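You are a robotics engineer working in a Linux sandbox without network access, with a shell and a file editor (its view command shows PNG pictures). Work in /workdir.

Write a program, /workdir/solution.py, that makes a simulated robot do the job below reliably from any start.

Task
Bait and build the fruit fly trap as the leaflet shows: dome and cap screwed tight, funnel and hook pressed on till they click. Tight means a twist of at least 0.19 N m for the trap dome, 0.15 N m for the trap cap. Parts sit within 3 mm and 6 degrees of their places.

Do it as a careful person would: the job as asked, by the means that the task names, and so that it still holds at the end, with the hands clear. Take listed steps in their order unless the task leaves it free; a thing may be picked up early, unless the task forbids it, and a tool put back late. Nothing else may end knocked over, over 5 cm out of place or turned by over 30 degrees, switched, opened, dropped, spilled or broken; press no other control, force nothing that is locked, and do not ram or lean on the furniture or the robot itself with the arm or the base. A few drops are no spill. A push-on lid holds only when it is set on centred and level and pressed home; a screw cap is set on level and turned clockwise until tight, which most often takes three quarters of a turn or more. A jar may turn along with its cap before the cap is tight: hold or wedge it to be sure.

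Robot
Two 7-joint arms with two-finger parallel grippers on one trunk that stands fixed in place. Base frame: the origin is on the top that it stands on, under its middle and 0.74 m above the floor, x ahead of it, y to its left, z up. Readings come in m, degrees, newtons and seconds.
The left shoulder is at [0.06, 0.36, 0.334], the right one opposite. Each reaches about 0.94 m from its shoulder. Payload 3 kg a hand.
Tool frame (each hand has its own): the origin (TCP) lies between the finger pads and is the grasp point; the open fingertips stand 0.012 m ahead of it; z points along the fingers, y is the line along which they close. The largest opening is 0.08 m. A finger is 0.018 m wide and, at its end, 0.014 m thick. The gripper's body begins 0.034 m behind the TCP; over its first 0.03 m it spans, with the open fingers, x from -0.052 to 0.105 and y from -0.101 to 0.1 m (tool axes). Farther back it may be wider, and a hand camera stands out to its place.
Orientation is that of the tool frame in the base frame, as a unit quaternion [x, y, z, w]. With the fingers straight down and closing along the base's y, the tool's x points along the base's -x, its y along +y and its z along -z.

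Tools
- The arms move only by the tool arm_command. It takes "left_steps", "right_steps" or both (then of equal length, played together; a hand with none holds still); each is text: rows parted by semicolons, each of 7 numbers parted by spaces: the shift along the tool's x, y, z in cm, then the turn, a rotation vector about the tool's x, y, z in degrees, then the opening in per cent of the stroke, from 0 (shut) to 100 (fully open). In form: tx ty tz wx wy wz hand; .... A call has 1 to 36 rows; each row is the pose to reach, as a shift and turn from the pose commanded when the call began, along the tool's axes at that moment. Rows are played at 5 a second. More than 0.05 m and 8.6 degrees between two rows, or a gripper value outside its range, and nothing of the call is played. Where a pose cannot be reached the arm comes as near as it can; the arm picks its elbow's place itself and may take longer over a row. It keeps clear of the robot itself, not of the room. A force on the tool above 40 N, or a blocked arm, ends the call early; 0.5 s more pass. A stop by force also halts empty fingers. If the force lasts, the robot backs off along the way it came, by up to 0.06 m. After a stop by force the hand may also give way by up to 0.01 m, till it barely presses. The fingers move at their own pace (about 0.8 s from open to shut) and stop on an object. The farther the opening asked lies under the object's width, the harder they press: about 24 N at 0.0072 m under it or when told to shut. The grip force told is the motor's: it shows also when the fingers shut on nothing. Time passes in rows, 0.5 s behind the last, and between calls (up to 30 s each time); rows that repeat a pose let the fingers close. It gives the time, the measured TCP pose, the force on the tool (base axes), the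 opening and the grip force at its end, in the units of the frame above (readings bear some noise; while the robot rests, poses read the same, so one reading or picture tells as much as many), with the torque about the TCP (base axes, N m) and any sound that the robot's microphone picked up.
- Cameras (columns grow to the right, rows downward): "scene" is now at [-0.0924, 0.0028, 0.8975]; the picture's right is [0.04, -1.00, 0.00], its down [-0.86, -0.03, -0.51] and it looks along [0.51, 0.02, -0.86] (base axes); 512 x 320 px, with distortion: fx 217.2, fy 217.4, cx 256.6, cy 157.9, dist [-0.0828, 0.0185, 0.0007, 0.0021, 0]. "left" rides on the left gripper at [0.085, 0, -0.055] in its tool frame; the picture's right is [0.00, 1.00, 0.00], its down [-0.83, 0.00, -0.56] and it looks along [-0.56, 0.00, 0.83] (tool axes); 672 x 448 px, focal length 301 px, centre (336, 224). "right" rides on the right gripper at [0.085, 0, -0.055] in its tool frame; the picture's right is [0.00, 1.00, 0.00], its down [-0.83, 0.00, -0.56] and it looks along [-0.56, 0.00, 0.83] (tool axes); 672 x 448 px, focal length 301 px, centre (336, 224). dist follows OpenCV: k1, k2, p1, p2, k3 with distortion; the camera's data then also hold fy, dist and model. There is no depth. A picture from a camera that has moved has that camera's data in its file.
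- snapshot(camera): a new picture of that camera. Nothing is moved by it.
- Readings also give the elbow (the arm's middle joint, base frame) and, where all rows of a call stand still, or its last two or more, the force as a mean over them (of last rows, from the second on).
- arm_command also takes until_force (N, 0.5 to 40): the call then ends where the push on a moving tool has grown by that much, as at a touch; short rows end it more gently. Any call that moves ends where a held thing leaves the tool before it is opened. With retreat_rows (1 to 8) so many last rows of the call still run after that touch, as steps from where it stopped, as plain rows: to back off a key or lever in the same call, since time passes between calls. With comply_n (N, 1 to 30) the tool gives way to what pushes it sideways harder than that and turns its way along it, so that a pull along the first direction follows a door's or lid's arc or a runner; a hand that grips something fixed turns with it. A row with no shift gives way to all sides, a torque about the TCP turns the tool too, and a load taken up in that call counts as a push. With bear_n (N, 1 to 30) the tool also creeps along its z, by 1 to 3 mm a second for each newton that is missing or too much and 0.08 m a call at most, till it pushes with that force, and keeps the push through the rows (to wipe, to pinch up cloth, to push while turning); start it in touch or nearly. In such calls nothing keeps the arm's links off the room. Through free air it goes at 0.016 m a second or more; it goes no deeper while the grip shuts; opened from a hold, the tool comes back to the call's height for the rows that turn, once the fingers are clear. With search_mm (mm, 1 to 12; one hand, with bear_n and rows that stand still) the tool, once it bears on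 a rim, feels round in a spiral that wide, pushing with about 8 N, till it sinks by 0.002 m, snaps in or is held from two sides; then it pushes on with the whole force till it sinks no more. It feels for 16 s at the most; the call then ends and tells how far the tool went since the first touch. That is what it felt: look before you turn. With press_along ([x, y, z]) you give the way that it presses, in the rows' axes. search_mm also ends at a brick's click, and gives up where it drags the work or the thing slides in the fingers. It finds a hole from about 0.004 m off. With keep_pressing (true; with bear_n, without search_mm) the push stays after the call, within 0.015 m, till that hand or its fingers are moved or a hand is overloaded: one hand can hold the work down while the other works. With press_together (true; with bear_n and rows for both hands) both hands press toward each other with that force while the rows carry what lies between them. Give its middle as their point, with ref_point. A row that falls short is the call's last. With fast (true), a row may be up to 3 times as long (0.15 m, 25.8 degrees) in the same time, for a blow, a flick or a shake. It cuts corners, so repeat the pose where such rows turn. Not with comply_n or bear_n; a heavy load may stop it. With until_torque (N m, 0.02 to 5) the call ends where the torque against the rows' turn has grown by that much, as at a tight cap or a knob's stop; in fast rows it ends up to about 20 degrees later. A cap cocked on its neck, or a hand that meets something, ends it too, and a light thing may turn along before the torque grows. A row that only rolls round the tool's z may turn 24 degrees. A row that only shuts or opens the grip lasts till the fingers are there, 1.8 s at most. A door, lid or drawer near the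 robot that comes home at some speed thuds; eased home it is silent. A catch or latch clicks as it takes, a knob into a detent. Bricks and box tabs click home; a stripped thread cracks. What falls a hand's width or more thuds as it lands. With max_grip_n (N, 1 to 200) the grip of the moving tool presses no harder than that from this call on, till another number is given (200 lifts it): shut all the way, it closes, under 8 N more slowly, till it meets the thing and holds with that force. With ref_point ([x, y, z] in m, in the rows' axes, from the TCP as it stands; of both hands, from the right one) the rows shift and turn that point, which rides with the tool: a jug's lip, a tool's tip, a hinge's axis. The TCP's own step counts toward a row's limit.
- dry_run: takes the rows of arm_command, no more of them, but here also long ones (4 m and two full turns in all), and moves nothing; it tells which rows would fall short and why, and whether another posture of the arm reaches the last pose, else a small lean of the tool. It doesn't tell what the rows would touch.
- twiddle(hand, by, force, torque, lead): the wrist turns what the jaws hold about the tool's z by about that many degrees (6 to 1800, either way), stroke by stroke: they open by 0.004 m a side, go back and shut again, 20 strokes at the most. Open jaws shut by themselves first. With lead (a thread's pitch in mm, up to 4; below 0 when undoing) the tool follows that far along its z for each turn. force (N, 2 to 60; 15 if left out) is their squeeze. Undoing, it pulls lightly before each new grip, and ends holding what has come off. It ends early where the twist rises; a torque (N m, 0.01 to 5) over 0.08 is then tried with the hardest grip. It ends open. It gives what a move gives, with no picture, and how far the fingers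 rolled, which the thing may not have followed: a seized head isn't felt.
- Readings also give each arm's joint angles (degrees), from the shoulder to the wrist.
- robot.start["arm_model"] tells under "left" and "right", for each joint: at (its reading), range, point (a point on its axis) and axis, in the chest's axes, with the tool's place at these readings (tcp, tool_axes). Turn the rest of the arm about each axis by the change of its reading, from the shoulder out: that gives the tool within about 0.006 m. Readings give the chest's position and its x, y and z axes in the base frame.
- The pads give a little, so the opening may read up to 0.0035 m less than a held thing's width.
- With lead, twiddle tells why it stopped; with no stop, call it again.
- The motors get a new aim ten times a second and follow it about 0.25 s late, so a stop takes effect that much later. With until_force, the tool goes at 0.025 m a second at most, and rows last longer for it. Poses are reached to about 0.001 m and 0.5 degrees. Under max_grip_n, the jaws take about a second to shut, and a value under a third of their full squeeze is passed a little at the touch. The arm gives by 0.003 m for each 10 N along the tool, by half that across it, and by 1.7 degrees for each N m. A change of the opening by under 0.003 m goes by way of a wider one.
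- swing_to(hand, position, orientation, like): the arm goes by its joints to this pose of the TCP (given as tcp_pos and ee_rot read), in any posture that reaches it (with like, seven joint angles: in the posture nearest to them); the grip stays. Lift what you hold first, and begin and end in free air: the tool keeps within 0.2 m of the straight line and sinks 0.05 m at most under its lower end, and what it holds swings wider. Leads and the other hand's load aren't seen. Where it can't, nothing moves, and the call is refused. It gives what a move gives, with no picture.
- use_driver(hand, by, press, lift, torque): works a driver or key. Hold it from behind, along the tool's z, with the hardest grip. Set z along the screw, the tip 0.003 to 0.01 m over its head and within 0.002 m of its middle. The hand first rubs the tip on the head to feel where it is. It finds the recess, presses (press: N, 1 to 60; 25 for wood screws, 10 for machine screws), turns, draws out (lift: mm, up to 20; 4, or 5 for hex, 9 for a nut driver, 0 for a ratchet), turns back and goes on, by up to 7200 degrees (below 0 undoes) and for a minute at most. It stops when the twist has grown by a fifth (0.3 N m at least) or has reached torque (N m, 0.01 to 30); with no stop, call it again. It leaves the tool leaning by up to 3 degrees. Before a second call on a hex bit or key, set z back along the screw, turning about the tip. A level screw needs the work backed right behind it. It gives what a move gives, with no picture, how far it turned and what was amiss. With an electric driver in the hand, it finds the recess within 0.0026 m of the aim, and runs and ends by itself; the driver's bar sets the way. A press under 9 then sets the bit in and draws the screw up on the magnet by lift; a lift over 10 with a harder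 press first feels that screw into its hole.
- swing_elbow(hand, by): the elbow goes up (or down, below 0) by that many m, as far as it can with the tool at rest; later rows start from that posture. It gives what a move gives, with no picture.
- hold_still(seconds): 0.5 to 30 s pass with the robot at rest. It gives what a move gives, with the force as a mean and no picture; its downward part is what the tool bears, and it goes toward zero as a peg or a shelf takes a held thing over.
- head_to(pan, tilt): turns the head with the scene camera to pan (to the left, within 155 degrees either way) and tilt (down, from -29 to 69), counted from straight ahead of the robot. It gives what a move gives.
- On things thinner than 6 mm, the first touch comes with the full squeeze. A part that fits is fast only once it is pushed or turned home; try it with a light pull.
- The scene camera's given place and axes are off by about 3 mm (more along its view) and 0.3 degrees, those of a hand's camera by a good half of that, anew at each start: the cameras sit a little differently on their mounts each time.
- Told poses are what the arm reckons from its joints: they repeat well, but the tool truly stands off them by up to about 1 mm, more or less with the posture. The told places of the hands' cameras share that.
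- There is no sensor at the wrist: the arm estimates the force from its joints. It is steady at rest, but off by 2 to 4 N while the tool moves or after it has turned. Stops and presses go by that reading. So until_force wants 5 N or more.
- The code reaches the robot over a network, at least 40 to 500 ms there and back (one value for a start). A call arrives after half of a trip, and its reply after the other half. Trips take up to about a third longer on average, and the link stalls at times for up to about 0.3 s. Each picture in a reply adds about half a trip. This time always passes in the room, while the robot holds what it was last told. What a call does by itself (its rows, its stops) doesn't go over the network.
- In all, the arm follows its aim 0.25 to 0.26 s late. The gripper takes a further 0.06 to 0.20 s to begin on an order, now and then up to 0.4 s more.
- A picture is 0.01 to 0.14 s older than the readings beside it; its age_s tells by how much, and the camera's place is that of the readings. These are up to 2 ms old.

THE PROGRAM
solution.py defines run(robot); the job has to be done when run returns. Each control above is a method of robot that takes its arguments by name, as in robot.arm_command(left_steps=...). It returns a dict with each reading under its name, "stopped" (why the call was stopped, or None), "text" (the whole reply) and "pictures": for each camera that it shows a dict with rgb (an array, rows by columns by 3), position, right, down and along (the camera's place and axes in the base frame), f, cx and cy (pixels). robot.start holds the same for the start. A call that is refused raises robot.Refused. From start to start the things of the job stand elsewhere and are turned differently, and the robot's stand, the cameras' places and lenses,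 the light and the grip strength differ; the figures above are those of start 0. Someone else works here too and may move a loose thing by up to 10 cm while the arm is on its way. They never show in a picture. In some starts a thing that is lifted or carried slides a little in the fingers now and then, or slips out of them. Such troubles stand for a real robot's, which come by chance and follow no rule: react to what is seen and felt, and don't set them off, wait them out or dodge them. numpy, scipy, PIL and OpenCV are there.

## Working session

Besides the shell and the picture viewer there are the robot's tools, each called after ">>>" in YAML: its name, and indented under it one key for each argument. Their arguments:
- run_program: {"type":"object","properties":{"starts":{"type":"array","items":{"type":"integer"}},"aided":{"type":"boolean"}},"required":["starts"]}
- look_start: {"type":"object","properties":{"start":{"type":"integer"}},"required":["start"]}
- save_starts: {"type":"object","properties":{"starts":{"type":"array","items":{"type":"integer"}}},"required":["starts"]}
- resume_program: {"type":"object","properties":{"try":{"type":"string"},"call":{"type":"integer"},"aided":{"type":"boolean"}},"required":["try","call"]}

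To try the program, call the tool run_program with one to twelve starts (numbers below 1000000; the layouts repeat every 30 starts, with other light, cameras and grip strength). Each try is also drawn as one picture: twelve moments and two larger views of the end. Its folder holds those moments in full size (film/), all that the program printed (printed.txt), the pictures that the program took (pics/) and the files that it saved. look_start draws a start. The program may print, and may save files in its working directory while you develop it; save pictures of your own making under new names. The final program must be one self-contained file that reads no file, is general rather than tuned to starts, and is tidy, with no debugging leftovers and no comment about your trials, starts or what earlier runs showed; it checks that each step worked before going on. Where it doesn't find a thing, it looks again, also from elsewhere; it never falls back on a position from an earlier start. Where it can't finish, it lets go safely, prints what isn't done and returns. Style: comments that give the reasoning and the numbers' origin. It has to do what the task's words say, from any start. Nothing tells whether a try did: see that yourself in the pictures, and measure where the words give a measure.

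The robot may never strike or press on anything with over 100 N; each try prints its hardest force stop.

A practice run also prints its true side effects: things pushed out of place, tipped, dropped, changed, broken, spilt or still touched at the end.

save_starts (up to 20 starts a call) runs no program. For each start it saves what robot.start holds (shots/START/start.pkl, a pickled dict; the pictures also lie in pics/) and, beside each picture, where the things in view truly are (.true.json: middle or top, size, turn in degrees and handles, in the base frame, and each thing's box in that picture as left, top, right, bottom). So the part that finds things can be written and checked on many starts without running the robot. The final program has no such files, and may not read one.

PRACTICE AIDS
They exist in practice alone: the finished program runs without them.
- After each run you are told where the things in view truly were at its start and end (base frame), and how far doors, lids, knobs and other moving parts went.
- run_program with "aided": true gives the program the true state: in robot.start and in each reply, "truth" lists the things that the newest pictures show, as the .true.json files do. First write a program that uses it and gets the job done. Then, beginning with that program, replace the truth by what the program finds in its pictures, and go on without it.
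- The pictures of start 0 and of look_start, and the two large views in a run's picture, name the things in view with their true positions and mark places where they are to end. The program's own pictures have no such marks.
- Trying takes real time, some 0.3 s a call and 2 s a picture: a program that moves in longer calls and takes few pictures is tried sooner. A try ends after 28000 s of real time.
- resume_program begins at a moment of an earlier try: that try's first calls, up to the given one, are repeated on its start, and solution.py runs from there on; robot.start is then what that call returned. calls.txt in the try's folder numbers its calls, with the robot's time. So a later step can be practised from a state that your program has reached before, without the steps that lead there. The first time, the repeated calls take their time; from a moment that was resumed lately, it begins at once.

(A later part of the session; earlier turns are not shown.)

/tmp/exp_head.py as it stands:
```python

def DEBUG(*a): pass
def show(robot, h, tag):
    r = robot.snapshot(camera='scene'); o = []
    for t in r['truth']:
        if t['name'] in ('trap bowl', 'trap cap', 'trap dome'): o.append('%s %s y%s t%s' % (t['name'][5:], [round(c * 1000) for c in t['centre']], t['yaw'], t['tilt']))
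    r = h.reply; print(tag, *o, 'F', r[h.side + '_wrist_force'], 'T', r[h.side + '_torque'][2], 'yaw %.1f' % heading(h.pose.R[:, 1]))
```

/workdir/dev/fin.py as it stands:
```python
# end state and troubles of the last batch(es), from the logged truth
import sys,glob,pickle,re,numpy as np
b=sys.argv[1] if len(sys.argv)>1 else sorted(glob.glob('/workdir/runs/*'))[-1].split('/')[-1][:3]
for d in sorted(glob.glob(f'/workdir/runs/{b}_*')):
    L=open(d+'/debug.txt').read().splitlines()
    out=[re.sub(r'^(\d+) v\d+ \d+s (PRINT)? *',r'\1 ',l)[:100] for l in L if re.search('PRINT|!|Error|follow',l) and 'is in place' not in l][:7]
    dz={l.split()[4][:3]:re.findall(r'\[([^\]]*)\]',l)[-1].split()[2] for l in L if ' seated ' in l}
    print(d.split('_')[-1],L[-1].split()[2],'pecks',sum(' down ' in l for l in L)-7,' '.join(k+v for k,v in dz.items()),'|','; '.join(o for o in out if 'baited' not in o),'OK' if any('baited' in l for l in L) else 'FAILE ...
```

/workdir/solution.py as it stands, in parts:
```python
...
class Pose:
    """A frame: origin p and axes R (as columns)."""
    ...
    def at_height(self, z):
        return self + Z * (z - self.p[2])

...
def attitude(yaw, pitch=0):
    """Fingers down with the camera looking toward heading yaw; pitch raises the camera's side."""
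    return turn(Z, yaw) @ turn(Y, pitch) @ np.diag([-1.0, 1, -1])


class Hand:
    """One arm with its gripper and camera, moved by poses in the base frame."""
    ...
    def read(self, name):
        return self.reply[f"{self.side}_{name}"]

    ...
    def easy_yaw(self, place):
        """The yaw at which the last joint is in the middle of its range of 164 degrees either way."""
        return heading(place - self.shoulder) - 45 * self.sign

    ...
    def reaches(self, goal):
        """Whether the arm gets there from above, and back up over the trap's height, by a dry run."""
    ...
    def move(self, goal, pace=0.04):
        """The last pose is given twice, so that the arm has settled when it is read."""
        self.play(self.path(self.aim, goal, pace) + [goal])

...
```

>>> run_program:
  starts: [62,63,64,65,66,67,68,69,70,71,72,73]
  aided: true

```text
start 62: the program ran to its end; ended at 697 s after 380 calls; force stops 0; side effects: none; picture: runs/037_start62/film.png
truly, at the start (base frame, m): lure basket middle [0.305, -0.11, 0.033], turned -90.0 degrees; lure stick middle [0.405, -0.11, 0.031], turned -90.0 degrees; entry funnel middle [0.305, 0.2, 0.026], turned -90.0 degrees; trap dome middle [0.385, 0.33, 0.052], turned -90.0 degrees; trap cap middle [0.325, -0.21, 0.027], turned -90.0 degrees; hanging hook middle [0.425, -0.23, 0.051], turned -90.0 degrees; fly trap leaflet middle [0.639, 0.041, 0.133], turned -89.0 degrees; orange t-shirt middle [0.643, 0.674, 0.05], its own corners (two of the hem, then the upper outer ends) [[0.74, 0.632, 0.006], [0.709, 0.65, 0.005], [0.74, 0.714, 0.034], [0.739, 0.7, 0.008]], the middle of its top edge [0.587, 0.695, 0.085], 12% lying open
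truly, at the end (base frame, m): yeast tablet middle [0.31, 0.04, 0.021], turned -75.0 degrees; entry funnel middle [0.345, 0.04, 0.044], turned -90.0 degrees; trap dome middle [0.345, 0.04, 0.094], turned -1.0 degrees; trap cap middle [0.345, 0.04, 0.147], turned 180.0 degrees; hanging hook middle [0.345, 0.04, 0.197], turned -91.0 degrees; folded orange t-shirt middle [0.343, 0.658, 0.029], turned -89.0 degrees; folded orange t-shirt middle [0.337, 0.663, 0.01], turned -91.0 degrees; orange t-shirt middle [0.643, 0.674, 0.05], its own corners (two of the hem, then the upper outer ends) [[0.74, 0.632, 0.006], [0.709, 0.65, 0.005], [0.74, 0.714, 0.034], [0.739, 0.7, 0.008]], the middle of its top edge [0.587, 0.695, 0.085], 12% lying open; laundry tub middle [0.639, 0.68, 0.04], turned -90.0 degrees

start 63: the program ran to its end; ended at 522 s after 2245 calls; force stops 0; side effects: none; picture: runs/037_start63/film.png
truly, at the start (base frame, m): yeast tablet middle [0.405, 0.2, 0.017], turned -90.0 degrees; lure basket middle [0.305, -0.11, 0.033], turned -90.0 degrees; lure stick middle [0.405, -0.11, 0.031], turned -90.0 degrees; entry funnel middle [0.305, 0.2, 0.026], turned -90.0 degrees; trap dome middle [0.385, 0.33, 0.052], turned -90.0 degrees; trap cap middle [0.325, -0.21, 0.027], turned -90.0 degrees; hanging hook middle [0.425, -0.23, 0.051], turned -90.0 degrees; fly trap leaflet middle [0.641, 0.025, 0.133], turned -91.0 degrees; trap bowl middle [0.345, 0.04, 0.033], turned -90.0 degrees; fly trap board middle [0.345, 0.04, 0.01], turned -90.0 degrees
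truly, at the end (base frame, m): yeast tablet middle [0.405, 0.2, 0.017], turned -90.0 degrees; lure basket middle [0.305, -0.11, 0.033], turned -90.0 degrees; lure stick middle [0.405, -0.11, 0.031], turned -90.0 degrees; entry funnel middle [0.211, 0.207, 0.026], turned -105.0 degrees; trap dome middle [0.385, 0.33, 0.052], turned -90.0 degrees; trap cap middle [0.325, -0.21, 0.027], turned -90.0 degrees; hanging hook middle [0.425, -0.23, 0.051], turned -90.0 degrees; trap bowl middle [0.345, 0.04, 0.033], turned -90.0 degrees; fly trap board middle [0.345, 0.04, 0.01], turned -90.0 degrees; folded orange t-shirt middle [0.343, 0.658, 0.029], turned -89.0 degrees; folded orange t-shirt middle [0.337, 0.663, 0.01], turned -91.0 degrees; orange t-shirt middle [0.643, 0.674, 0.05], its own corners (two of the hem, then the upper outer ends) [[0.74, 0.632, 0.006], [0.709, 0.65, 0.005], [0.74, 0.714, 0.034], [0.739, 0.7, 0.008]], the middle of its top edge [0.587, 0.695, 0.085], 12% lying open; laundry tub middle [0.639, 0.68, 0.04], turned -90.0 degrees

start 64: the program ran to its end; ended at 682 s after 372 calls; force stops 0; side effects: none; picture: runs/037_start64/film.png
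truly, at the start (base frame, m): yeast tablet middle [0.405, 0.2, 0.017], turned -90.0 degrees; lure basket middle [0.305, -0.11, 0.033], turned -90.0 degrees; lure stick middle [0.405, -0.11, 0.031], turned -90.0 degrees; entry funnel middle [0.305, 0.2, 0.026], turned -90.0 degrees; trap dome middle [0.385, 0.33, 0.052], turned -90.0 degrees; trap cap middle [0.325, -0.21, 0.027], turned -90.0 degrees; hanging hook middle [0.425, -0.23, 0.051], turned -90.0 degrees; fly trap leaflet middle [0.641, 0.029, 0.133], turned -89.0 degrees; trap bowl middle [0.345, 0.04, 0.033], turned -90.0 degrees; fly trap board middle [0.345, 0.04, 0.01], turned -90.0 degrees
truly, at the end (base frame, m): yeast tablet middle [0.31, 0.041, 0.021], turned -75.0 degrees; entry funnel middle [0.345, 0.041, 0.044], turned -90.0 degrees; trap dome middle [0.345, 0.041, 0.094], turned -1.0 degrees; trap cap middle [0.345, 0.041, 0.147], turned 180.0 degrees; hanging hook middle [0.345, 0.041, 0.197], turned -91.0 degrees; folded orange t-shirt middle [0.343, 0.658, 0.029], turned -89.0 degrees; folded orange t-shirt middle [0.337, 0.663, 0.01], turned -91.0 degrees; orange t-shirt middle [0.643, 0.674, 0.05], its own corners (two of the hem, then the upper outer ends) [[0.74, 0.632, 0.006], [0.709, 0.65, 0.005], [0.74, 0.714, 0.034], [0.739, 0.7, 0.008]], the middle of its top edge [0.587, 0.695, 0.085], 12% lying open; laundry tub middle [0.639, 0.68, 0.04], turned -90.0 degrees

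start 65: the program ran to its end; ended at 669 s after 369 calls; force stops 0; side effects: none; picture: runs/037_start65/film.png
truly, at the start (base frame, m): yeast tablet middle [0.405, 0.2, 0.017], turned -90.0 degrees; lure basket middle [0.305, -0.11, 0.033], turned -90.0 degrees; lure stick middle [0.405, -0.11, 0.031], turned -90.0 degrees; entry funnel middle [0.305, 0.2, 0.026], turned -90.0 degrees; trap dome middle [0.385, 0.33, 0.052], turned -90.0 degrees; trap cap middle [0.325, -0.21, 0.027], turned -90.0 degrees; hanging hook middle [0.425, -0.23, 0.051], turned -90.0 degrees; fly trap leaflet middle [0.64, 0.02, 0.133], turned -89.0 degrees; orange t-shirt middle [0.643, 0.674, 0.05], its own corners (two of the hem, then the upper outer ends) [[0.74, 0.632, 0.006], [0.709, 0.65, 0.005], [0.74, 0.714, 0.034], [0.739, 0.7, 0.008]], the middle of its top edge [0.587, 0.695, 0.085], 12% lying open
truly, at the end (base frame, m): yeast tablet middle [0.31, 0.04, 0.021], turned -79.0 degrees; entry funnel middle [0.345, 0.04, 0.044], turned -91.0 degrees; trap dome middle [0.345, 0.04, 0.094], turned 0.0 degrees; trap cap middle [0.345, 0.04, 0.147], turned 180.0 degrees; hanging hook middle [0.345, 0.04, 0.197], turned -89.0 degrees; folded orange t-shirt middle [0.343, 0.658, 0.029], turned -89.0 degrees; folded orange t-shirt middle [0.337, 0.663, 0.01], turned -91.0 degrees; orange t-shirt middle [0.643, 0.674, 0.05], its own corners (two of the hem, then the upper outer ends) [[0.74, 0.632, 0.006], [0.709, 0.65, 0.005], [0.74, 0.714, 0.034], [0.739, 0.7, 0.008]], the middle of its top edge [0.587, 0.695, 0.085], 12% lying open; laundry tub middle [0.639, 0.68, 0.04], turned -90.0 degrees

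start 66: the program ran to its end; ended at 597 s after 374 calls; force stops 0; side effects: none; picture: runs/037_start66/film.png
truly, at the start (base frame, m): lure basket middle [0.305, -0.11, 0.033], turned -90.0 degrees; lure stick middle [0.405, -0.11, 0.031], turned -90.0 degrees; entry funnel middle [0.305, 0.2, 0.026], turned -90.0 degrees; trap dome middle [0.385, 0.33, 0.052], turned -90.0 degrees; trap cap middle [0.325, -0.21, 0.027], turned -90.0 degrees; hanging hook middle [0.425, -0.23, 0.051], turned -90.0 degrees; fly trap leaflet middle [0.646, 0.028, 0.133], turned -90.0 degrees; trap bowl middle [0.345, 0.04, 0.033], turned -90.0 degrees; fly trap board middle [0.345, 0.04, 0.01], turned -90.0 degrees
truly, at the end (base frame, m): yeast tablet middle [0.308, 0.04, 0.021], turned -75.0 degrees; entry funnel middle [0.345, 0.041, 0.044], turned -90.0 degrees; trap dome middle [0.345, 0.041, 0.094], turned 0.0 degrees; trap cap middle [0.345, 0.041, 0.147], turned 178.0 degrees; hanging hook middle [0.345, 0.041, 0.197], turned -90.0 degrees; folded orange t-shirt middle [0.343, 0.658, 0.029], turned -89.0 degrees; folded orange t-shirt middle [0.337, 0.663, 0.01], turned -91.0 degrees; orange t-shirt middle [0.643, 0.674, 0.05], its own corners (two of the hem, then the upper outer ends) [[0.74, 0.632, 0.006], [0.709, 0.65, 0.005], [0.74, 0.714, 0.034], [0.739, 0.7, 0.008]], the middle of its top edge [0.587, 0.695, 0.085], 12% lying open; laundry tub middle [0.639, 0.68, 0.04], turned -90.0 degrees

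start 67: the program ran to its end; ended at 691 s after 396 calls; force stops 0; side effects: none; picture: runs/037_start67/film.png
truly, at the start (base frame, m): yeast tablet middle [0.405, 0.2, 0.017], turned -90.0 degrees; lure basket middle [0.305, -0.11, 0.033], turned -90.0 degrees; lure stick middle [0.405, -0.11, 0.031], turned -90.0 degrees; entry funnel middle [0.305, 0.2, 0.026], turned -90.0 degrees; trap dome middle [0.385, 0.33, 0.052], turned -90.0 degrees; trap cap middle [0.325, -0.21, 0.027], turned -90.0 degrees; hanging hook middle [0.425, -0.23, 0.051], turned -90.0 degrees; fly trap leaflet middle [0.639, 0.03, 0.133], turned -89.0 degrees; trap bowl middle [0.345, 0.04, 0.033], turned -90.0 degrees; fly trap board middle [0.345, 0.04, 0.01], turned -90.0 degrees; orange t-shirt middle [0.643, 0.674, 0.05], its own corners (two of the hem, then the upper outer ends) [[0.74, 0.632, 0.006], [0.709, 0.65, 0.005], [0.74, 0.714, 0.034], [0.739, 0.7, 0.008]], the middle of its top edge [0.587, 0.695, 0.085], 12% lying open
truly, at the end (base frame, m): yeast tablet middle [0.309, 0.038, 0.021], turned -69.0 degrees; entry funnel middle [0.345, 0.039, 0.044], turned -90.0 degrees; trap dome middle [0.345, 0.039, 0.094], turned 0.0 degrees; trap cap middle [0.345, 0.039, 0.147], turned 179.0 degrees; hanging hook middle [0.345, 0.039, 0.197], turned -91.0 degrees; folded orange t-shirt middle [0.343, 0.658, 0.029], turned -89.0 degrees; folded orange t-shirt middle [0.337, 0.663, 0.01], turned -91.0 degrees; orange t-shirt middle [0.643, 0.674, 0.05], its own corners (two of the hem, then the upper outer ends) [[0.74, 0.632, 0.006], [0.709, 0.65, 0.005], [0.74, 0.714, 0.034], [0.739, 0.7, 0.008]], the middle of its top edge [0.587, 0.695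, 0.085], 12% lying open; laundry tub middle [0.639, 0.68, 0.04], turned -90.0 degrees

start 68: the program ran to its end; ended at 688 s after 411 calls; force stops 0; side effects: none; picture: runs/037_start68/film.png
truly, at the start (base frame, m): lure basket middle [0.305, -0.11, 0.033], turned -90.0 degrees; lure stick middle [0.405, -0.11, 0.031], turned -90.0 degrees; entry funnel middle [0.305, 0.2, 0.026], turned -90.0 degrees; trap dome middle [0.385, 0.33, 0.052], turned -90.0 degrees; trap cap middle [0.325, -0.21, 0.027], turned -90.0 degrees; hanging hook middle [0.425, -0.23, 0.051], turned -90.0 degrees; fly trap leaflet middle [0.639, -0.022, 0.133], turned -90.0 degrees; trap bowl middle [0.345, 0.04, 0.033], turned -90.0 degrees
truly, at the end (base frame, m): yeast tablet middle [0.31, 0.04, 0.021], turned -75.0 degrees; entry funnel middle [0.345, 0.04, 0.044], turned -113.0 degrees; trap dome middle [0.345, 0.04, 0.094], turned 0.0 degrees; trap cap middle [0.345, 0.04, 0.147], turned 180.0 degrees; hanging hook middle [0.345, 0.04, 0.197], turned -90.0 degrees; folded orange t-shirt middle [0.343, 0.658, 0.029], turned -89.0 degrees; folded orange t-shirt middle [0.337, 0.663, 0.01], turned -91.0 degrees; orange t-shirt middle [0.643, 0.674, 0.05], its own corners (two of the hem, then the upper outer ends) [[0.74, 0.632, 0.006], [0.709, 0.65, 0.005], [0.74, 0.714, 0.034], [0.739, 0.7, 0.008]], the middle of its top edge [0.587, 0.695, 0.085], 12% lying open; laundry tub middle [0.639, 0.68, 0.04], turned -90.0 degrees

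start 69: the program ran to its end; ended at 602 s after 362 calls; force stops 0; side effects: none; picture: runs/037_start69/film.png
truly, at the start (base frame, m): yeast tablet middle [0.405, 0.2, 0.017], turned -90.0 degrees; lure basket middle [0.305, -0.11, 0.033], turned -90.0 degrees; lure stick middle [0.405, -0.11, 0.031], turned -90.0 degrees; entry funnel middle [0.305, 0.2, 0.026], turned -90.0 degrees; trap dome middle [0.385, 0.33, 0.052], turned -90.0 degrees; trap cap middle [0.325, -0.21, 0.027], turned -90.0 degrees; hanging hook middle [0.425, -0.23, 0.051], turned -90.0 degrees; fly trap leaflet middle [0.648, 0.042, 0.133], turned -90.0 degrees; trap bowl middle [0.345, 0.04, 0.033], turned -90.0 degrees; fly trap board middle [0.345, 0.04, 0.01], turned -90.0 degrees; orange t-shirt middle [0.643, 0.674, 0.05], its own corners (two of the hem, then the upper outer ends) [[0.74, 0.632, 0.006], [0.709, 0.65, 0.005], [0.74, 0.714, 0.034], [0.739, 0.7, 0.008]], the middle of its top edge [0.587, 0.695, 0.085], 12% lying open; laundry tub middle [0.639, 0.68, 0.04], turned -90.0 degrees; folded orange t-shirt middle [0.343, 0.658, 0.029], turned -89.0 degrees
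truly, at the end (base frame, m): yeast tablet middle [0.308, 0.038, 0.021], turned -74.0 degrees; entry funnel middle [0.345, 0.04, 0.044], turned -90.0 degrees; trap dome middle [0.345, 0.04, 0.094], turned 0.0 degrees; trap cap middle [0.345, 0.04, 0.147], turned -180.0 degrees; hanging hook middle [0.345, 0.04, 0.197], turned -90.0 degrees; folded orange t-shirt middle [0.343, 0.658, 0.029], turned -89.0 degrees; folded orange t-shirt middle [0.337, 0.663, 0.01], turned -91.0 degrees; orange t-shirt middle [0.643, 0.674, 0.05], its own corners (two of the hem, then the upper outer ends) [[0.74, 0.632, 0.006], [0.709, 0.65, 0.005], [0.74, 0.714, 0.034], [0.739, 0.7, 0.008]], the middle of its top edge [0.587, 0.695, 0.085], 12% lying open; laundry tub middle [0.639, 0.68, 0.04], turned -90.0 degrees

start 70: the program ran to its end; ended at 822 s after 413 calls; force stops 0; side effects: none; picture: runs/037_start70/film.png
truly, at the start (base frame, m): yeast tablet middle [0.405, 0.2, 0.017], turned -90.0 degrees; lure basket middle [0.305, -0.11, 0.033], turned -90.0 degrees; lure stick middle [0.405, -0.11, 0.031], turned -90.0 degrees; entry funnel middle [0.305, 0.2, 0.026], turned -90.0 degrees; trap dome middle [0.385, 0.33, 0.052], turned -90.0 degrees; trap cap middle [0.325, -0.21, 0.027], turned -90.0 degrees; hanging hook middle [0.425, -0.23, 0.051], turned -90.0 degrees; fly trap leaflet middle [0.648, 0.002, 0.133], turned -90.0 degrees; trap bowl middle [0.345, 0.04, 0.033], turned -90.0 degrees; fly trap board middle [0.345, 0.04, 0.01], turned -90.0 degrees
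truly, at the end (base frame, m): yeast tablet middle [0.309, 0.039, 0.021], turned 83.0 degrees; entry funnel middle [0.345, 0.041, 0.044], turned -90.0 degrees; trap dome middle [0.345, 0.041, 0.094], turned 0.0 degrees; trap cap middle [0.345, 0.041, 0.147], turned 180.0 degrees; hanging hook middle [0.345, 0.041, 0.197], turned -91.0 degrees; folded orange t-shirt middle [0.344, 0.658, 0.029], turned -89.0 degrees; folded orange t-shirt middle [0.338, 0.663, 0.01], turned -91.0 degrees; orange t-shirt middle [0.644, 0.674, 0.05], its own corners (two of the hem, then the upper outer ends) [[0.741, 0.631, 0.006], [0.709, 0.649, 0.005], [0.74, 0.714, 0.034], [0.739, 0.7, 0.008]], the middle of its top edge [0.587, 0.694, 0.085], 12% lying open; laundry tub middle [0.639, 0.68, 0.04], turned -90.0 degrees

start 71: the program ran to its end; ended at 624 s after 366 calls; force stops 0; side effects: none; picture: runs/037_start71/film.png
truly, at the start (base frame, m): lure basket middle [0.305, -0.11, 0.033], turned -90.0 degrees; lure stick middle [0.405, -0.11, 0.031], turned -90.0 degrees; entry funnel middle [0.305, 0.2, 0.026], turned -90.0 degrees; trap dome middle [0.385, 0.33, 0.052], turned -90.0 degrees; trap cap middle [0.325, -0.21, 0.027], turned -90.0 degrees; hanging hook middle [0.425, -0.23, 0.051], turned -90.0 degrees; fly trap leaflet middle [0.643, 0.043, 0.133], turned -91.0 degrees; orange t-shirt middle [0.644, 0.674, 0.05], its own corners (two of the hem, then the upper outer ends) [[0.741, 0.631, 0.006], [0.709, 0.649, 0.005], [0.74, 0.714, 0.034], [0.739, 0.7, 0.008]], the middle of its top edge [0.587, 0.694, 0.085], 12% lying open; laundry tub middle [0.639, 0.68, 0.04], turned -90.0 degrees; folded orange t-shirt middle [0.344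, 0.658, 0.029], turned -89.0 degrees; trap bowl middle [0.345, 0.04, 0.033], turned -90.0 degrees; fly trap board middle [0.345, 0.04, 0.01], turned -90.0 degrees; folded orange t-shirt middle [0.338, 0.663, 0.01], turned -91.0 degrees
truly, at the end (base frame, m): yeast tablet middle [0.31, 0.04, 0.021], turned -74.0 degrees; entry funnel middle [0.345, 0.041, 0.044], turned -91.0 degrees; trap dome middle [0.345, 0.041, 0.094], turned -1.0 degrees; trap cap middle [0.345, 0.041, 0.147], turned 170.0 degrees; hanging hook middle [0.345, 0.041, 0.197], turned -91.0 degrees; folded orange t-shirt middle [0.344, 0.658, 0.029], turned -89.0 degrees; folded orange t-shirt middle [0.338, 0.663, 0.01], turned -91.0 degrees; orange t-shirt middle [0.644, 0.674, 0.05], its own corners (two of the hem, then the upper outer ends) [[0.741, 0.631, 0.006], [0.709, 0.649, 0.005], [0.74, 0.714, 0.034], [0.739, 0.7, 0.008]], the middle of its top edge [0.587, 0.694, 0.085], 12% lying open; laundry tub middle [0.639, 0.68, 0.04], turned -90.0 degrees

start 72: the program ran to its end; ended at 870 s after 434 calls; force stops 0; side effects: none; picture: runs/037_start72/film.png
truly, at the start (base frame, m): yeast tablet middle [0.405, 0.2, 0.017], turned -90.0 degrees; lure basket middle [0.305, -0.11, 0.033], turned -90.0 degrees; lure stick middle [0.405, -0.11, 0.031], turned -90.0 degrees; entry funnel middle [0.305, 0.2, 0.026], turned -90.0 degrees; trap dome middle [0.385, 0.33, 0.052], turned -90.0 degrees; trap cap middle [0.325, -0.21, 0.027], turned -90.0 degrees; hanging hook middle [0.425, -0.23, 0.051], turned -90.0 degrees; fly trap leaflet middle [0.639, 0.032, 0.133], turned -91.0 degrees; trap bowl middle [0.345, 0.04, 0.033], turned -90.0 degrees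; fly trap board middle [0.345, 0.04, 0.01], turned -90.0 degrees
truly, at the end (base frame, m): yeast tablet middle [0.309, 0.039, 0.021], turned -75.0 degrees; entry funnel middle [0.345, 0.04, 0.044], turned -90.0 degrees; trap dome middle [0.345, 0.04, 0.094], turned 59.0 degrees; trap cap middle [0.345, 0.04, 0.147], turned -180.0 degrees; hanging hook middle [0.345, 0.04, 0.197], turned -91.0 degrees; folded orange t-shirt middle [0.343, 0.658, 0.029], turned -89.0 degrees; folded orange t-shirt middle [0.337, 0.663, 0.01], turned -91.0 degrees; orange t-shirt middle [0.643, 0.674, 0.05], its own corners (two of the hem, then the upper outer ends) [[0.74, 0.632, 0.006], [0.709, 0.65, 0.005], [0.74, 0.714, 0.034], [0.739, 0.7, 0.008]], the middle of its top edge [0.587, 0.695, 0.085], 12% lying open; laundry tub middle [0.639, 0.68, 0.04], turned -90.0 degrees

start 73: the program ran to its end; ended at 779 s after 424 calls; force stops 0; side effects: none; picture: runs/037_start73/film.png
truly, at the start (base frame, m): yeast tablet middle [0.405, 0.2, 0.017], turned -90.0 degrees; lure basket middle [0.305, -0.11, 0.033], turned -90.0 degrees; lure stick middle [0.405, -0.11, 0.031], turned -90.0 degrees; entry funnel middle [0.305, 0.2, 0.026], turned -90.0 degrees; trap dome middle [0.385, 0.33, 0.052], turned -90.0 degrees; trap cap middle [0.325, -0.21, 0.027], turned -90.0 degrees; hanging hook middle [0.425, -0.23, 0.051], turned -90.0 degrees; fly trap leaflet middle [0.639, 0.039, 0.133], turned -90.0 degrees; trap bowl middle [0.345, 0.04, 0.033], turned -90.0 degrees; fly trap board middle [0.345, 0.04, 0.01], turned -90.0 degrees; orange t-shirt middle [0.643, 0.674, 0.05], its own corners (two of the hem, then the upper outer ends) [[0.74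, 0.632, 0.006], [0.709, 0.65, 0.005], [0.74, 0.714, 0.034], [0.739, 0.7, 0.008]], the middle of its top edge [0.587, 0.695, 0.085], 12% lying open; laundry tub middle [0.639, 0.68, 0.04], turned -90.0 degrees
truly, at the end (base frame, m): yeast tablet middle [0.31, 0.041, 0.021], turned -71.0 degrees; entry funnel middle [0.345, 0.041, 0.044], turned -90.0 degrees; trap dome middle [0.345, 0.041, 0.094], turned 0.0 degrees; trap cap middle [0.345, 0.041, 0.147], turned 180.0 degrees; hanging hook middle [0.345, 0.041, 0.197], turned -91.0 degrees; folded orange t-shirt middle [0.343, 0.658, 0.029], turned -89.0 degrees; folded orange t-shirt middle [0.337, 0.663, 0.01], turned -91.0 degrees; orange t-shirt middle [0.643, 0.674, 0.05], its own corners (two of the hem, then the upper outer ends) [[0.74, 0.632, 0.006], [0.709, 0.65, 0.005], [0.74, 0.714, 0.034], [0.739, 0.7, 0.008]], the middle of its top edge [0.587, 0.695, 0.085], 12% lying open; laundry tub middle [0.639, 0.68, 0.04], turned -90.0 degrees
```

```bash
cd /workdir/dev; python fin.py 037 | cut -c1-330; for r in 62 64 65 66 67 68 69 70 71 72 73; do echo -n "$r: "; grep ' screw \|seated dome\|seated cap' ../runs/037_start$r/debug.txt | awk '{if($4=="screw") {if ($5>200) printf "%s:%s ", $5,$6} else printf "| "}' | sed 's/:0\./:./g; s/:-0\./:-./g'| cut -c1-300; done; grep -v ' dry \|scan' ../runs/037_start63/debug.txt | sed -n '9,24p' | cut -c1-170; grep ' dry ' ../runs/037_start63/debug.txt | sed -n '1p;30p;60p;200p' | cut -c1-330
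```

```text
start62 692s pecks 0 fun0.5 tab1. dom0.3 bas0.8 sti0.5 cap0.8 hoo0.1 |  OK
start63 519s pecks -7  | 23 The funnel: it is not where it was.; 52 The funnel: the right arm fell short of its pose.; 68 The funnel: the right arm fell short of its pose.; 84 The funnel: the right arm fell short of its pose.; 100 The funnel: the right arm fell short of its pose.; 116 The funnel: the right arm fell short of its 
start64 678s pecks 0 fun0.1 tab-0. dom-0. bas0.3 sti0.7 cap0.4 hoo-0.1 |  OK
start65 665s pecks 0 fun-0.3 tab-0.6 dom0.1 bas0.3 sti0.6 cap0.6 hoo0.9 |  OK
start66 592s pecks 0 fun0.4 tab0.2 dom0.3 bas0.1 sti1.5 cap0.3 hoo0.2 |  OK
start67 687s pecks 0 fun0.5 tab-0.3 dom0.2 bas0.5 sti0.6 cap0.6 hoo0.3 |  OK
start68 682s pecks 0 fun0.2 tab-0.1 dom0.2 bas0.7 sti0.4 cap0.2 hoo0.2 | 23 The funnel: it is not where it was. OK
start69 598s pecks 0 fun0.1 tab0.6 dom0.5 bas0.5 sti0.8 cap0.5 hoo-0. |  OK
start70 816s pecks 0 fun0.8 tab0.3 dom-0.1 bas0. sti0.7 cap0.1 hoo0. | 55 The tablet: it is not where it was. OK
start71 618s pecks 0 fun0.5 tab-0.4 dom0.2 bas0.8 sti0.2 cap0.5 hoo0.8 |  OK
start72 864s pecks 2 fun0. tab0.7 dom-0.3 bas0.9 sti0.2 cap0.8 hoo1.2 | 100 The dome: it is not where it was. OK
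start73 773s pecks 0 fun-0.9 tab-0.3 dom-0.1 bas0.6 sti0.6 cap0.3 hoo-0.1 | 110 The dome: it is not between the fingers. OK
62: 285:.19 335:.48 360:.41 | 285:.05 380:-.01 475:.22 510:.19 525:.42 | 
64: 285:.37 300:.12 325:.49 | 285:-.08 380:-.10 475:.34 510:.33 | 
65: 285:.32 300:.22 325:.62 | 285:.05 380:-.07 475:.38 510:.23 | 
66: 285:.25 335:.54 360:.37 | 285:-.07 380:-.05 475:.35 510:.20 525:.55 | 
67: 285:.08 335:.57 360:.35 | 285:-.07 380:.01 475:.15 545:.18 595:.36 620:.37 | 
68: 285:.28 300:-.04 325:.53 | 285:-.13 380:-.01 475:.32 510:.31 | 
69: 285:.20 335:.32 360:.45 | 285:-.04 380:.07 475:.25 510:.23 | 
70: 285:.18 335:.69 360:.45 | 285:-.18 380:-.04 475:.34 510:.29 | 
71: 285:.34 300:.09 325:.60 | 285:-.04 380:.06 475:.42 510:.36 | 
72: 285:.32 300:.03 325:.39 | 285:-.01 380:.08 475:.12 545:.27 560:.48 | 
73: 285:.39 300:.03 325:.51 | 285:-.11 380:.05 475:.36 510:.20 525:.24 | 
19 v4 52s guide bowl 0.84 [344.8  39.9   8. ] ERR[-0.1 -0.1  0. ]
23 v5 60s over funnel 0.01 [320.  190.6   8. ] ERR[ 73.  -13.4   0. ] yaw 15.00 pitch 0.00 70.40
23 v5 60s PRINT The funnel: it is not where it was.
25 v5 64s unwind right [71.9, 23.1, -5.8, 113.1, 3.3, 44.0, 49.1]
28 v5 70s unwound [45.0, -17.0, 0.7, 129.8, 0.4, 67.4, -45.6]
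37 v8 83s measure funnel 0.01 [348.  218.1  31.8] tilt 113 ERR[121.1   6.1  -1.1] 17.41
52 v11 114s PRINT The funnel: the right arm fell short of its pose.
54 v11 117s unwind right [42.6, 26.4, 37.6, 112.7, -30.5, 55.0, -42.5]
57 v11 124s unwound [44.1, -17.0, 1.7, 129.8, 0.6, 67.3, -45.4]
68 v13 134s PRINT The funnel: the right arm fell short of its pose.
70 v13 137s unwind right [49.3, 24.0, 30.2, 113.3, -25.9, 53.4, -45.3]
73 v13 144s unwound [44.0, -17.3, 1.6, 130.1, 0.8, 67.0, -45.5]
84 v15 154s PRINT The funnel: the right arm fell short of its pose.
86 v15 157s unwind right [47.7, 24.6, 32.0, 113.2, -26.9, 54.3, -42.1]
89 v15 163s unwound [44.3, -17.2, 1.4, 130.1, 0.7, 67.0, -45.4]
100 v17 174s PRINT The funnel: the right arm fell short of its pose.
48 v11 112s dry [203.3 202.3 103.6] tilt 170 right hand would fall short: row 10 (row 10: the arm would meet the other arm; short by 0.077 m and 0.0 degrees; no clear posture reaches the last pose from here; it does with the tool turned by [4.0, 14.0, 2.0] degrees about the base axes)
186 v27 276s dry [218.9 207.3 103.6] tilt 170 right hand would fall short: row 1 (row 1: the arm would meet the other arm; short by 0.054 m and 0.0 degrees; another posture of the arm reaches the last pose)
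216 v27 276s dry [201.  151.9 126. ] tilt 165 right hand would fall short: row 1 (row 1: the arm would meet the other arm; short by 0.077 m and 0.0 degrees; another posture of the arm reaches the last pose)
356 v27 276s dry [259.4 210.9 231.3] tilt 170 right hand would fall short: row 1 (row 1: the arm would meet the other arm; short by 0.183 m and 0.0 degrees; another posture of the arm reaches the last pose)
```

```bash
cd /workdir/dev; awk '$1>=37 && $1<=56' ../runs/037_start63/debug.txt | cut -c1-330; awk '$1>=44 && $1<=53' ../runs/037_start63/calls.txt | tr '\n' ';'; grep -v ' dry \|scan' ../runs/037_start63/debug.txt | awk '$1>150' | head -24 | cut -c1-150; grep -i "fall short\|out of reach" ../runs/037_start63/debug.txt | grep -v ' dry ' | head -3 | cut -c1-300
```

```text
37 v8 83s measure funnel 0.01 [348.  218.1  31.8] tilt 113 ERR[121.1   6.1  -1.1] 17.41
41 v9 105s scan funnel 0.99 [210.5 206.6   8. ] ERR[-0.5 -0.4  0. ] True
48 v11 112s dry [203.3 202.3 103.6] tilt 170 right hand would fall short: row 10 (row 10: the arm would meet the other arm; short by 0.077 m and 0.0 degrees; no clear posture reaches the last pose from here; it does with the tool turned by [4.0, 14.0, 2.0] degrees about the base axes)
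49 v11 112s dry [205.7 199.7 103.6] tilt 170 right hand would fall short: row 12 (row 12: the arm would meet the other arm; short by 0.048 m and 0.0 degrees; no clear posture reaches the last pose from here; it does with the tool turned by [8.0, 12.0, 3.0] degrees about the base axes)
50 v11 112s dry [202.2 205.8 103.6] tilt 170 right hand would fall short: row 9 (row 9: the arm would meet the other arm; short by 0.053 m and 0.0 degrees; no clear posture reaches the last pose from here; it does with the tool turned by [15.0, 1.0, 3.0] degrees about the base axes)
52 v11 114s PRINT The funnel: the right arm fell short of its pose.
54 v11 117s unwind right [42.6, 26.4, 37.6, 112.7, -30.5, 55.0, -42.5]
44 108.1 s snapshot;45 108.3 s dry_run;46 112.0 s arm_command;47 112.1 s snapshot;48 112.3 s dry_run;49 112.4 s dry_run;50 112.5 s dry_run;51 112.6 s dry_run;52 114.1 s arm_command;53 116.5 s arm_command;153 v23 243s unwound [43.9, -17.1, 1.8, 129.9, 0.6, 67.4, -45.6]
164 v25 254s PRINT The funnel: the right arm fell short of its pose.
166 v25 257s unwind right [47.0, 24.7, 32.7, 113.3, -28.3, 53.7, -45.4]
169 v25 263s unwound [44.3, -17.2, 1.5, 130.1, 0.3, 66.9, -45.1]
180 v27 274s PRINT The funnel: the right arm fell short of its pose.
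182 v27 275s unwind right [50.7, 31.6, 28.2, 113.0, -31.1, 48.4, -36.7]
1211 v27 396s PRINT The funnel: the right arm fell short of its pose.
1213 v27 398s unwind right [50.7, 31.5, 28.3, 113.0, -31.0, 48.5, -36.7]
2242 v27 519s PRINT The funnel: the right arm fell short of its pose.
2242 v27 519s PRINT Stopping, as the funnel did not get into its place. Not done: funnel, tablet, dome, basket, stick, cap, hook.
```

View /workdir/runs/037_start63/film.png

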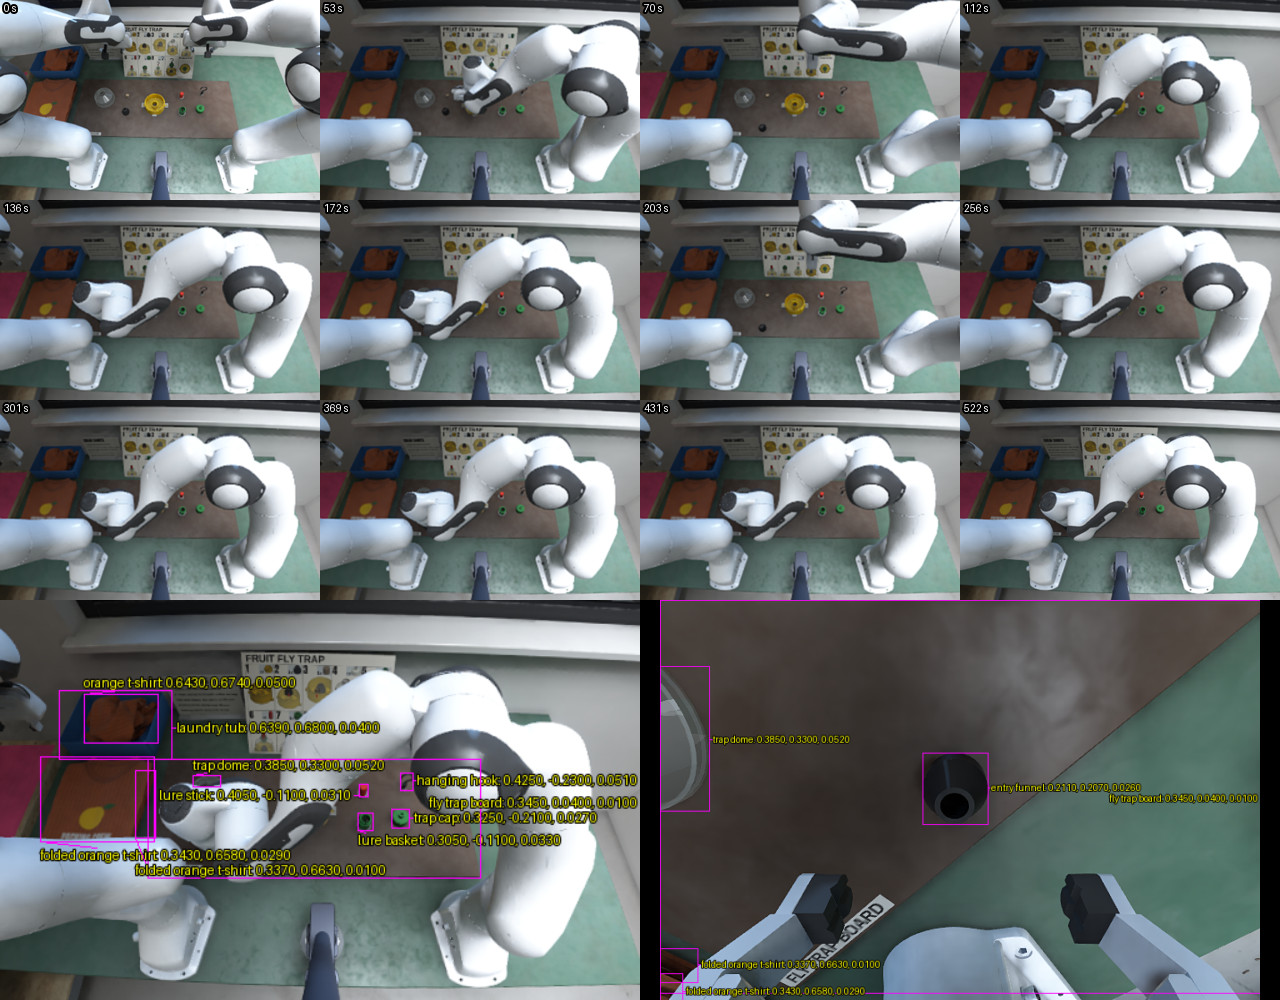

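```bash
cd /workdir; cat > /tmp/exp.py <<'EOF'
def run(robot):
    L, R = Hand(robot, 'left', []), Hand(robot, 'right', [])
    for h in (L, R): h.move(h.aim.at_height(0.35)); h.move(Pose((0.42, 0.24 * h.sign, 0.35), attitude(0)))
    def swing(h, p, Rm, like):
        h.reply = robot.swing_to(hand=h.side, position=list(p), orientation=Rotation.from_matrix(Rm).as_quat().tolist(), like=like); h.aim = h.pose
        print(h.side, h.reply['t'], h.read('joint angles'), h.read('elbow'))
    def probe(h, s):
        for x in (0.18, 0.21, 0.24, 0.27):
            print(x, [''.join('x' if h.reaches(Pose((x, y * s, 0.025), attitude(h.easy_yaw(np.array((x, y * s, 0))) + a))) else '.' for a in (-90, -45, 0, 45, 90)) for y in (0.17, 0.21, 0.25, 0.29, 0.33)])
    for P, W in ((L, R), (R, L)):
        s = P.sign
        P.move(Pose((0.38, 0.68 * s, 0.34), attitude(0))); print(P.read('joint angles'))
        W.move(Pose((0.33, 0.05 * s, 0.2), attitude(0)))
        if s > 0: probe(W, s)
        park = Pose((0.49, 0.68 * s, 0.34), attitude(0)); P.move(park); j = P.read('joint angles'); print(P.reply['t'], j)
        swing(P, park.p, park.R, [40, 0, j[0] - 40, j[3], 0, j[5], j[6]])
        probe(W, s)
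        swing(P, park.p, park.R, [-37, 0, 0, j[3], 0, j[5], j[6]])
        W.move(Pose((0.42, 0.24 * W.sign, 0.35), attitude(0)))
EOF
cat src/[1-5]*.py /tmp/exp_head.py /tmp/exp.py > solution.py
```

```text
(no output)
```

>>> run_program:
  starts: [63]
  aided: true

```text
start 63: the program ran to its end; ended at 70 s after 317 calls; force stops 0; side effects: none; picture: runs/038_start63/film.png
truly, at the start (base frame, m): yeast tablet middle [0.405, 0.2, 0.017], turned -90.0 degrees; lure basket middle [0.305, -0.11, 0.033], turned -90.0 degrees; lure stick middle [0.405, -0.11, 0.031], turned -90.0 degrees; entry funnel middle [0.305, 0.2, 0.026], turned -90.0 degrees; trap dome middle [0.385, 0.33, 0.052], turned -90.0 degrees; trap cap middle [0.325, -0.21, 0.027], turned -90.0 degrees; hanging hook middle [0.425, -0.23, 0.051], turned -90.0 degrees; fly trap leaflet middle [0.641, 0.025, 0.133], turned -91.0 degrees; trap bowl middle [0.345, 0.04, 0.033], turned -90.0 degrees; fly trap board middle [0.345, 0.04, 0.01], turned -90.0 degrees
truly, at the end (base frame, m): yeast tablet middle [0.405, 0.2, 0.017], turned -90.0 degrees; lure basket middle [0.305, -0.11, 0.033], turned -90.0 degrees; lure stick middle [0.405, -0.11, 0.031], turned -90.0 degrees; entry funnel middle [0.305, 0.2, 0.026], turned -90.0 degrees; trap dome middle [0.385, 0.33, 0.052], turned -90.0 degrees; trap cap middle [0.325, -0.21, 0.027], turned -90.0 degrees; hanging hook middle [0.425, -0.23, 0.051], turned -90.0 degrees; trap bowl middle [0.345, 0.04, 0.033], turned -90.0 degrees; fly trap leaflet middle [0.641, 0.025, 0.133], turned -91.0 degrees; fly trap board middle [0.345, 0.04, 0.01], turned -90.0 degrees
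[-9.8, -20.0, -32.9, 135.2, -12.2, 62.5, -35.3]
0.18 ['.xxx.', '..xx.', '.....', '.....', '.....']
0.21 ['xxxxx', 'x.xxx', '..xx.', '...x.', '.....']
0.24 ['xxxxx', 'xxxxx', 'x.xxx', 'x.xxx', 'x.xxx']
0.27 ['xxxxx', 'xxxxx', 'xxxxx', 'xxxxx', 'xxxxx']
23.6 [-4.4, -2.8, -31.7, 120.1, -1.7, 62.2, -35.3]
left 25.2 [26.7, -5.1, -62.0, 120.1, -5.2, 62.3, -32.8] [0.102, 0.42, 0.6517]
0.18 ['xxxxx', '.xxx.', '..xx.', '.....', '.....']
0.21 ['xxxxx', 'xxxxx', '..xx.', '..xx.', '.....']
0.24 ['xxxxx', 'xxxxx', 'xxxxx', 'x.xxx', 'x.xxx']
0.27 ['xxxxx', 'xxxxx', 'xxxxx', 'xxxxx', 'xxxxx']
left 39.1 [-33.0, -2.3, -3.6, 120.2, -0.1, 62.0, -36.6] [0.115, 0.4021, 0.6528]
[-13.3, -19.2, -29.7, 135.2, -10.6, 62.1, -36.6]
51.9 [-8.2, -2.6, -28.0, 120.0, -1.4, 62.4, -35.6]
right 53.7 [28.1, -5.3, -63.4, 120.1, -5.4, 62.4, -32.7] [0.102, -0.4211, 0.6519]
0.18 ['xxxxx', '.xxx.', '.xx..', '.....', '.....']
0.21 ['xxxxx', 'xxxxx', '.xx..', '.xx..', '.x...']
0.24 ['xxxxx', 'xxxxx', 'xxxxx', 'xxx.x', 'xxx.x']
0.27 ['xxxxx', 'xxxxx', 'xxxxx', 'xxxxx', 'xxxxx']
right 67.7 [-31.4, -2.4, -5.2, 120.2, -0.1, 62.0, -36.5] [0.115, -0.402, 0.653]
```

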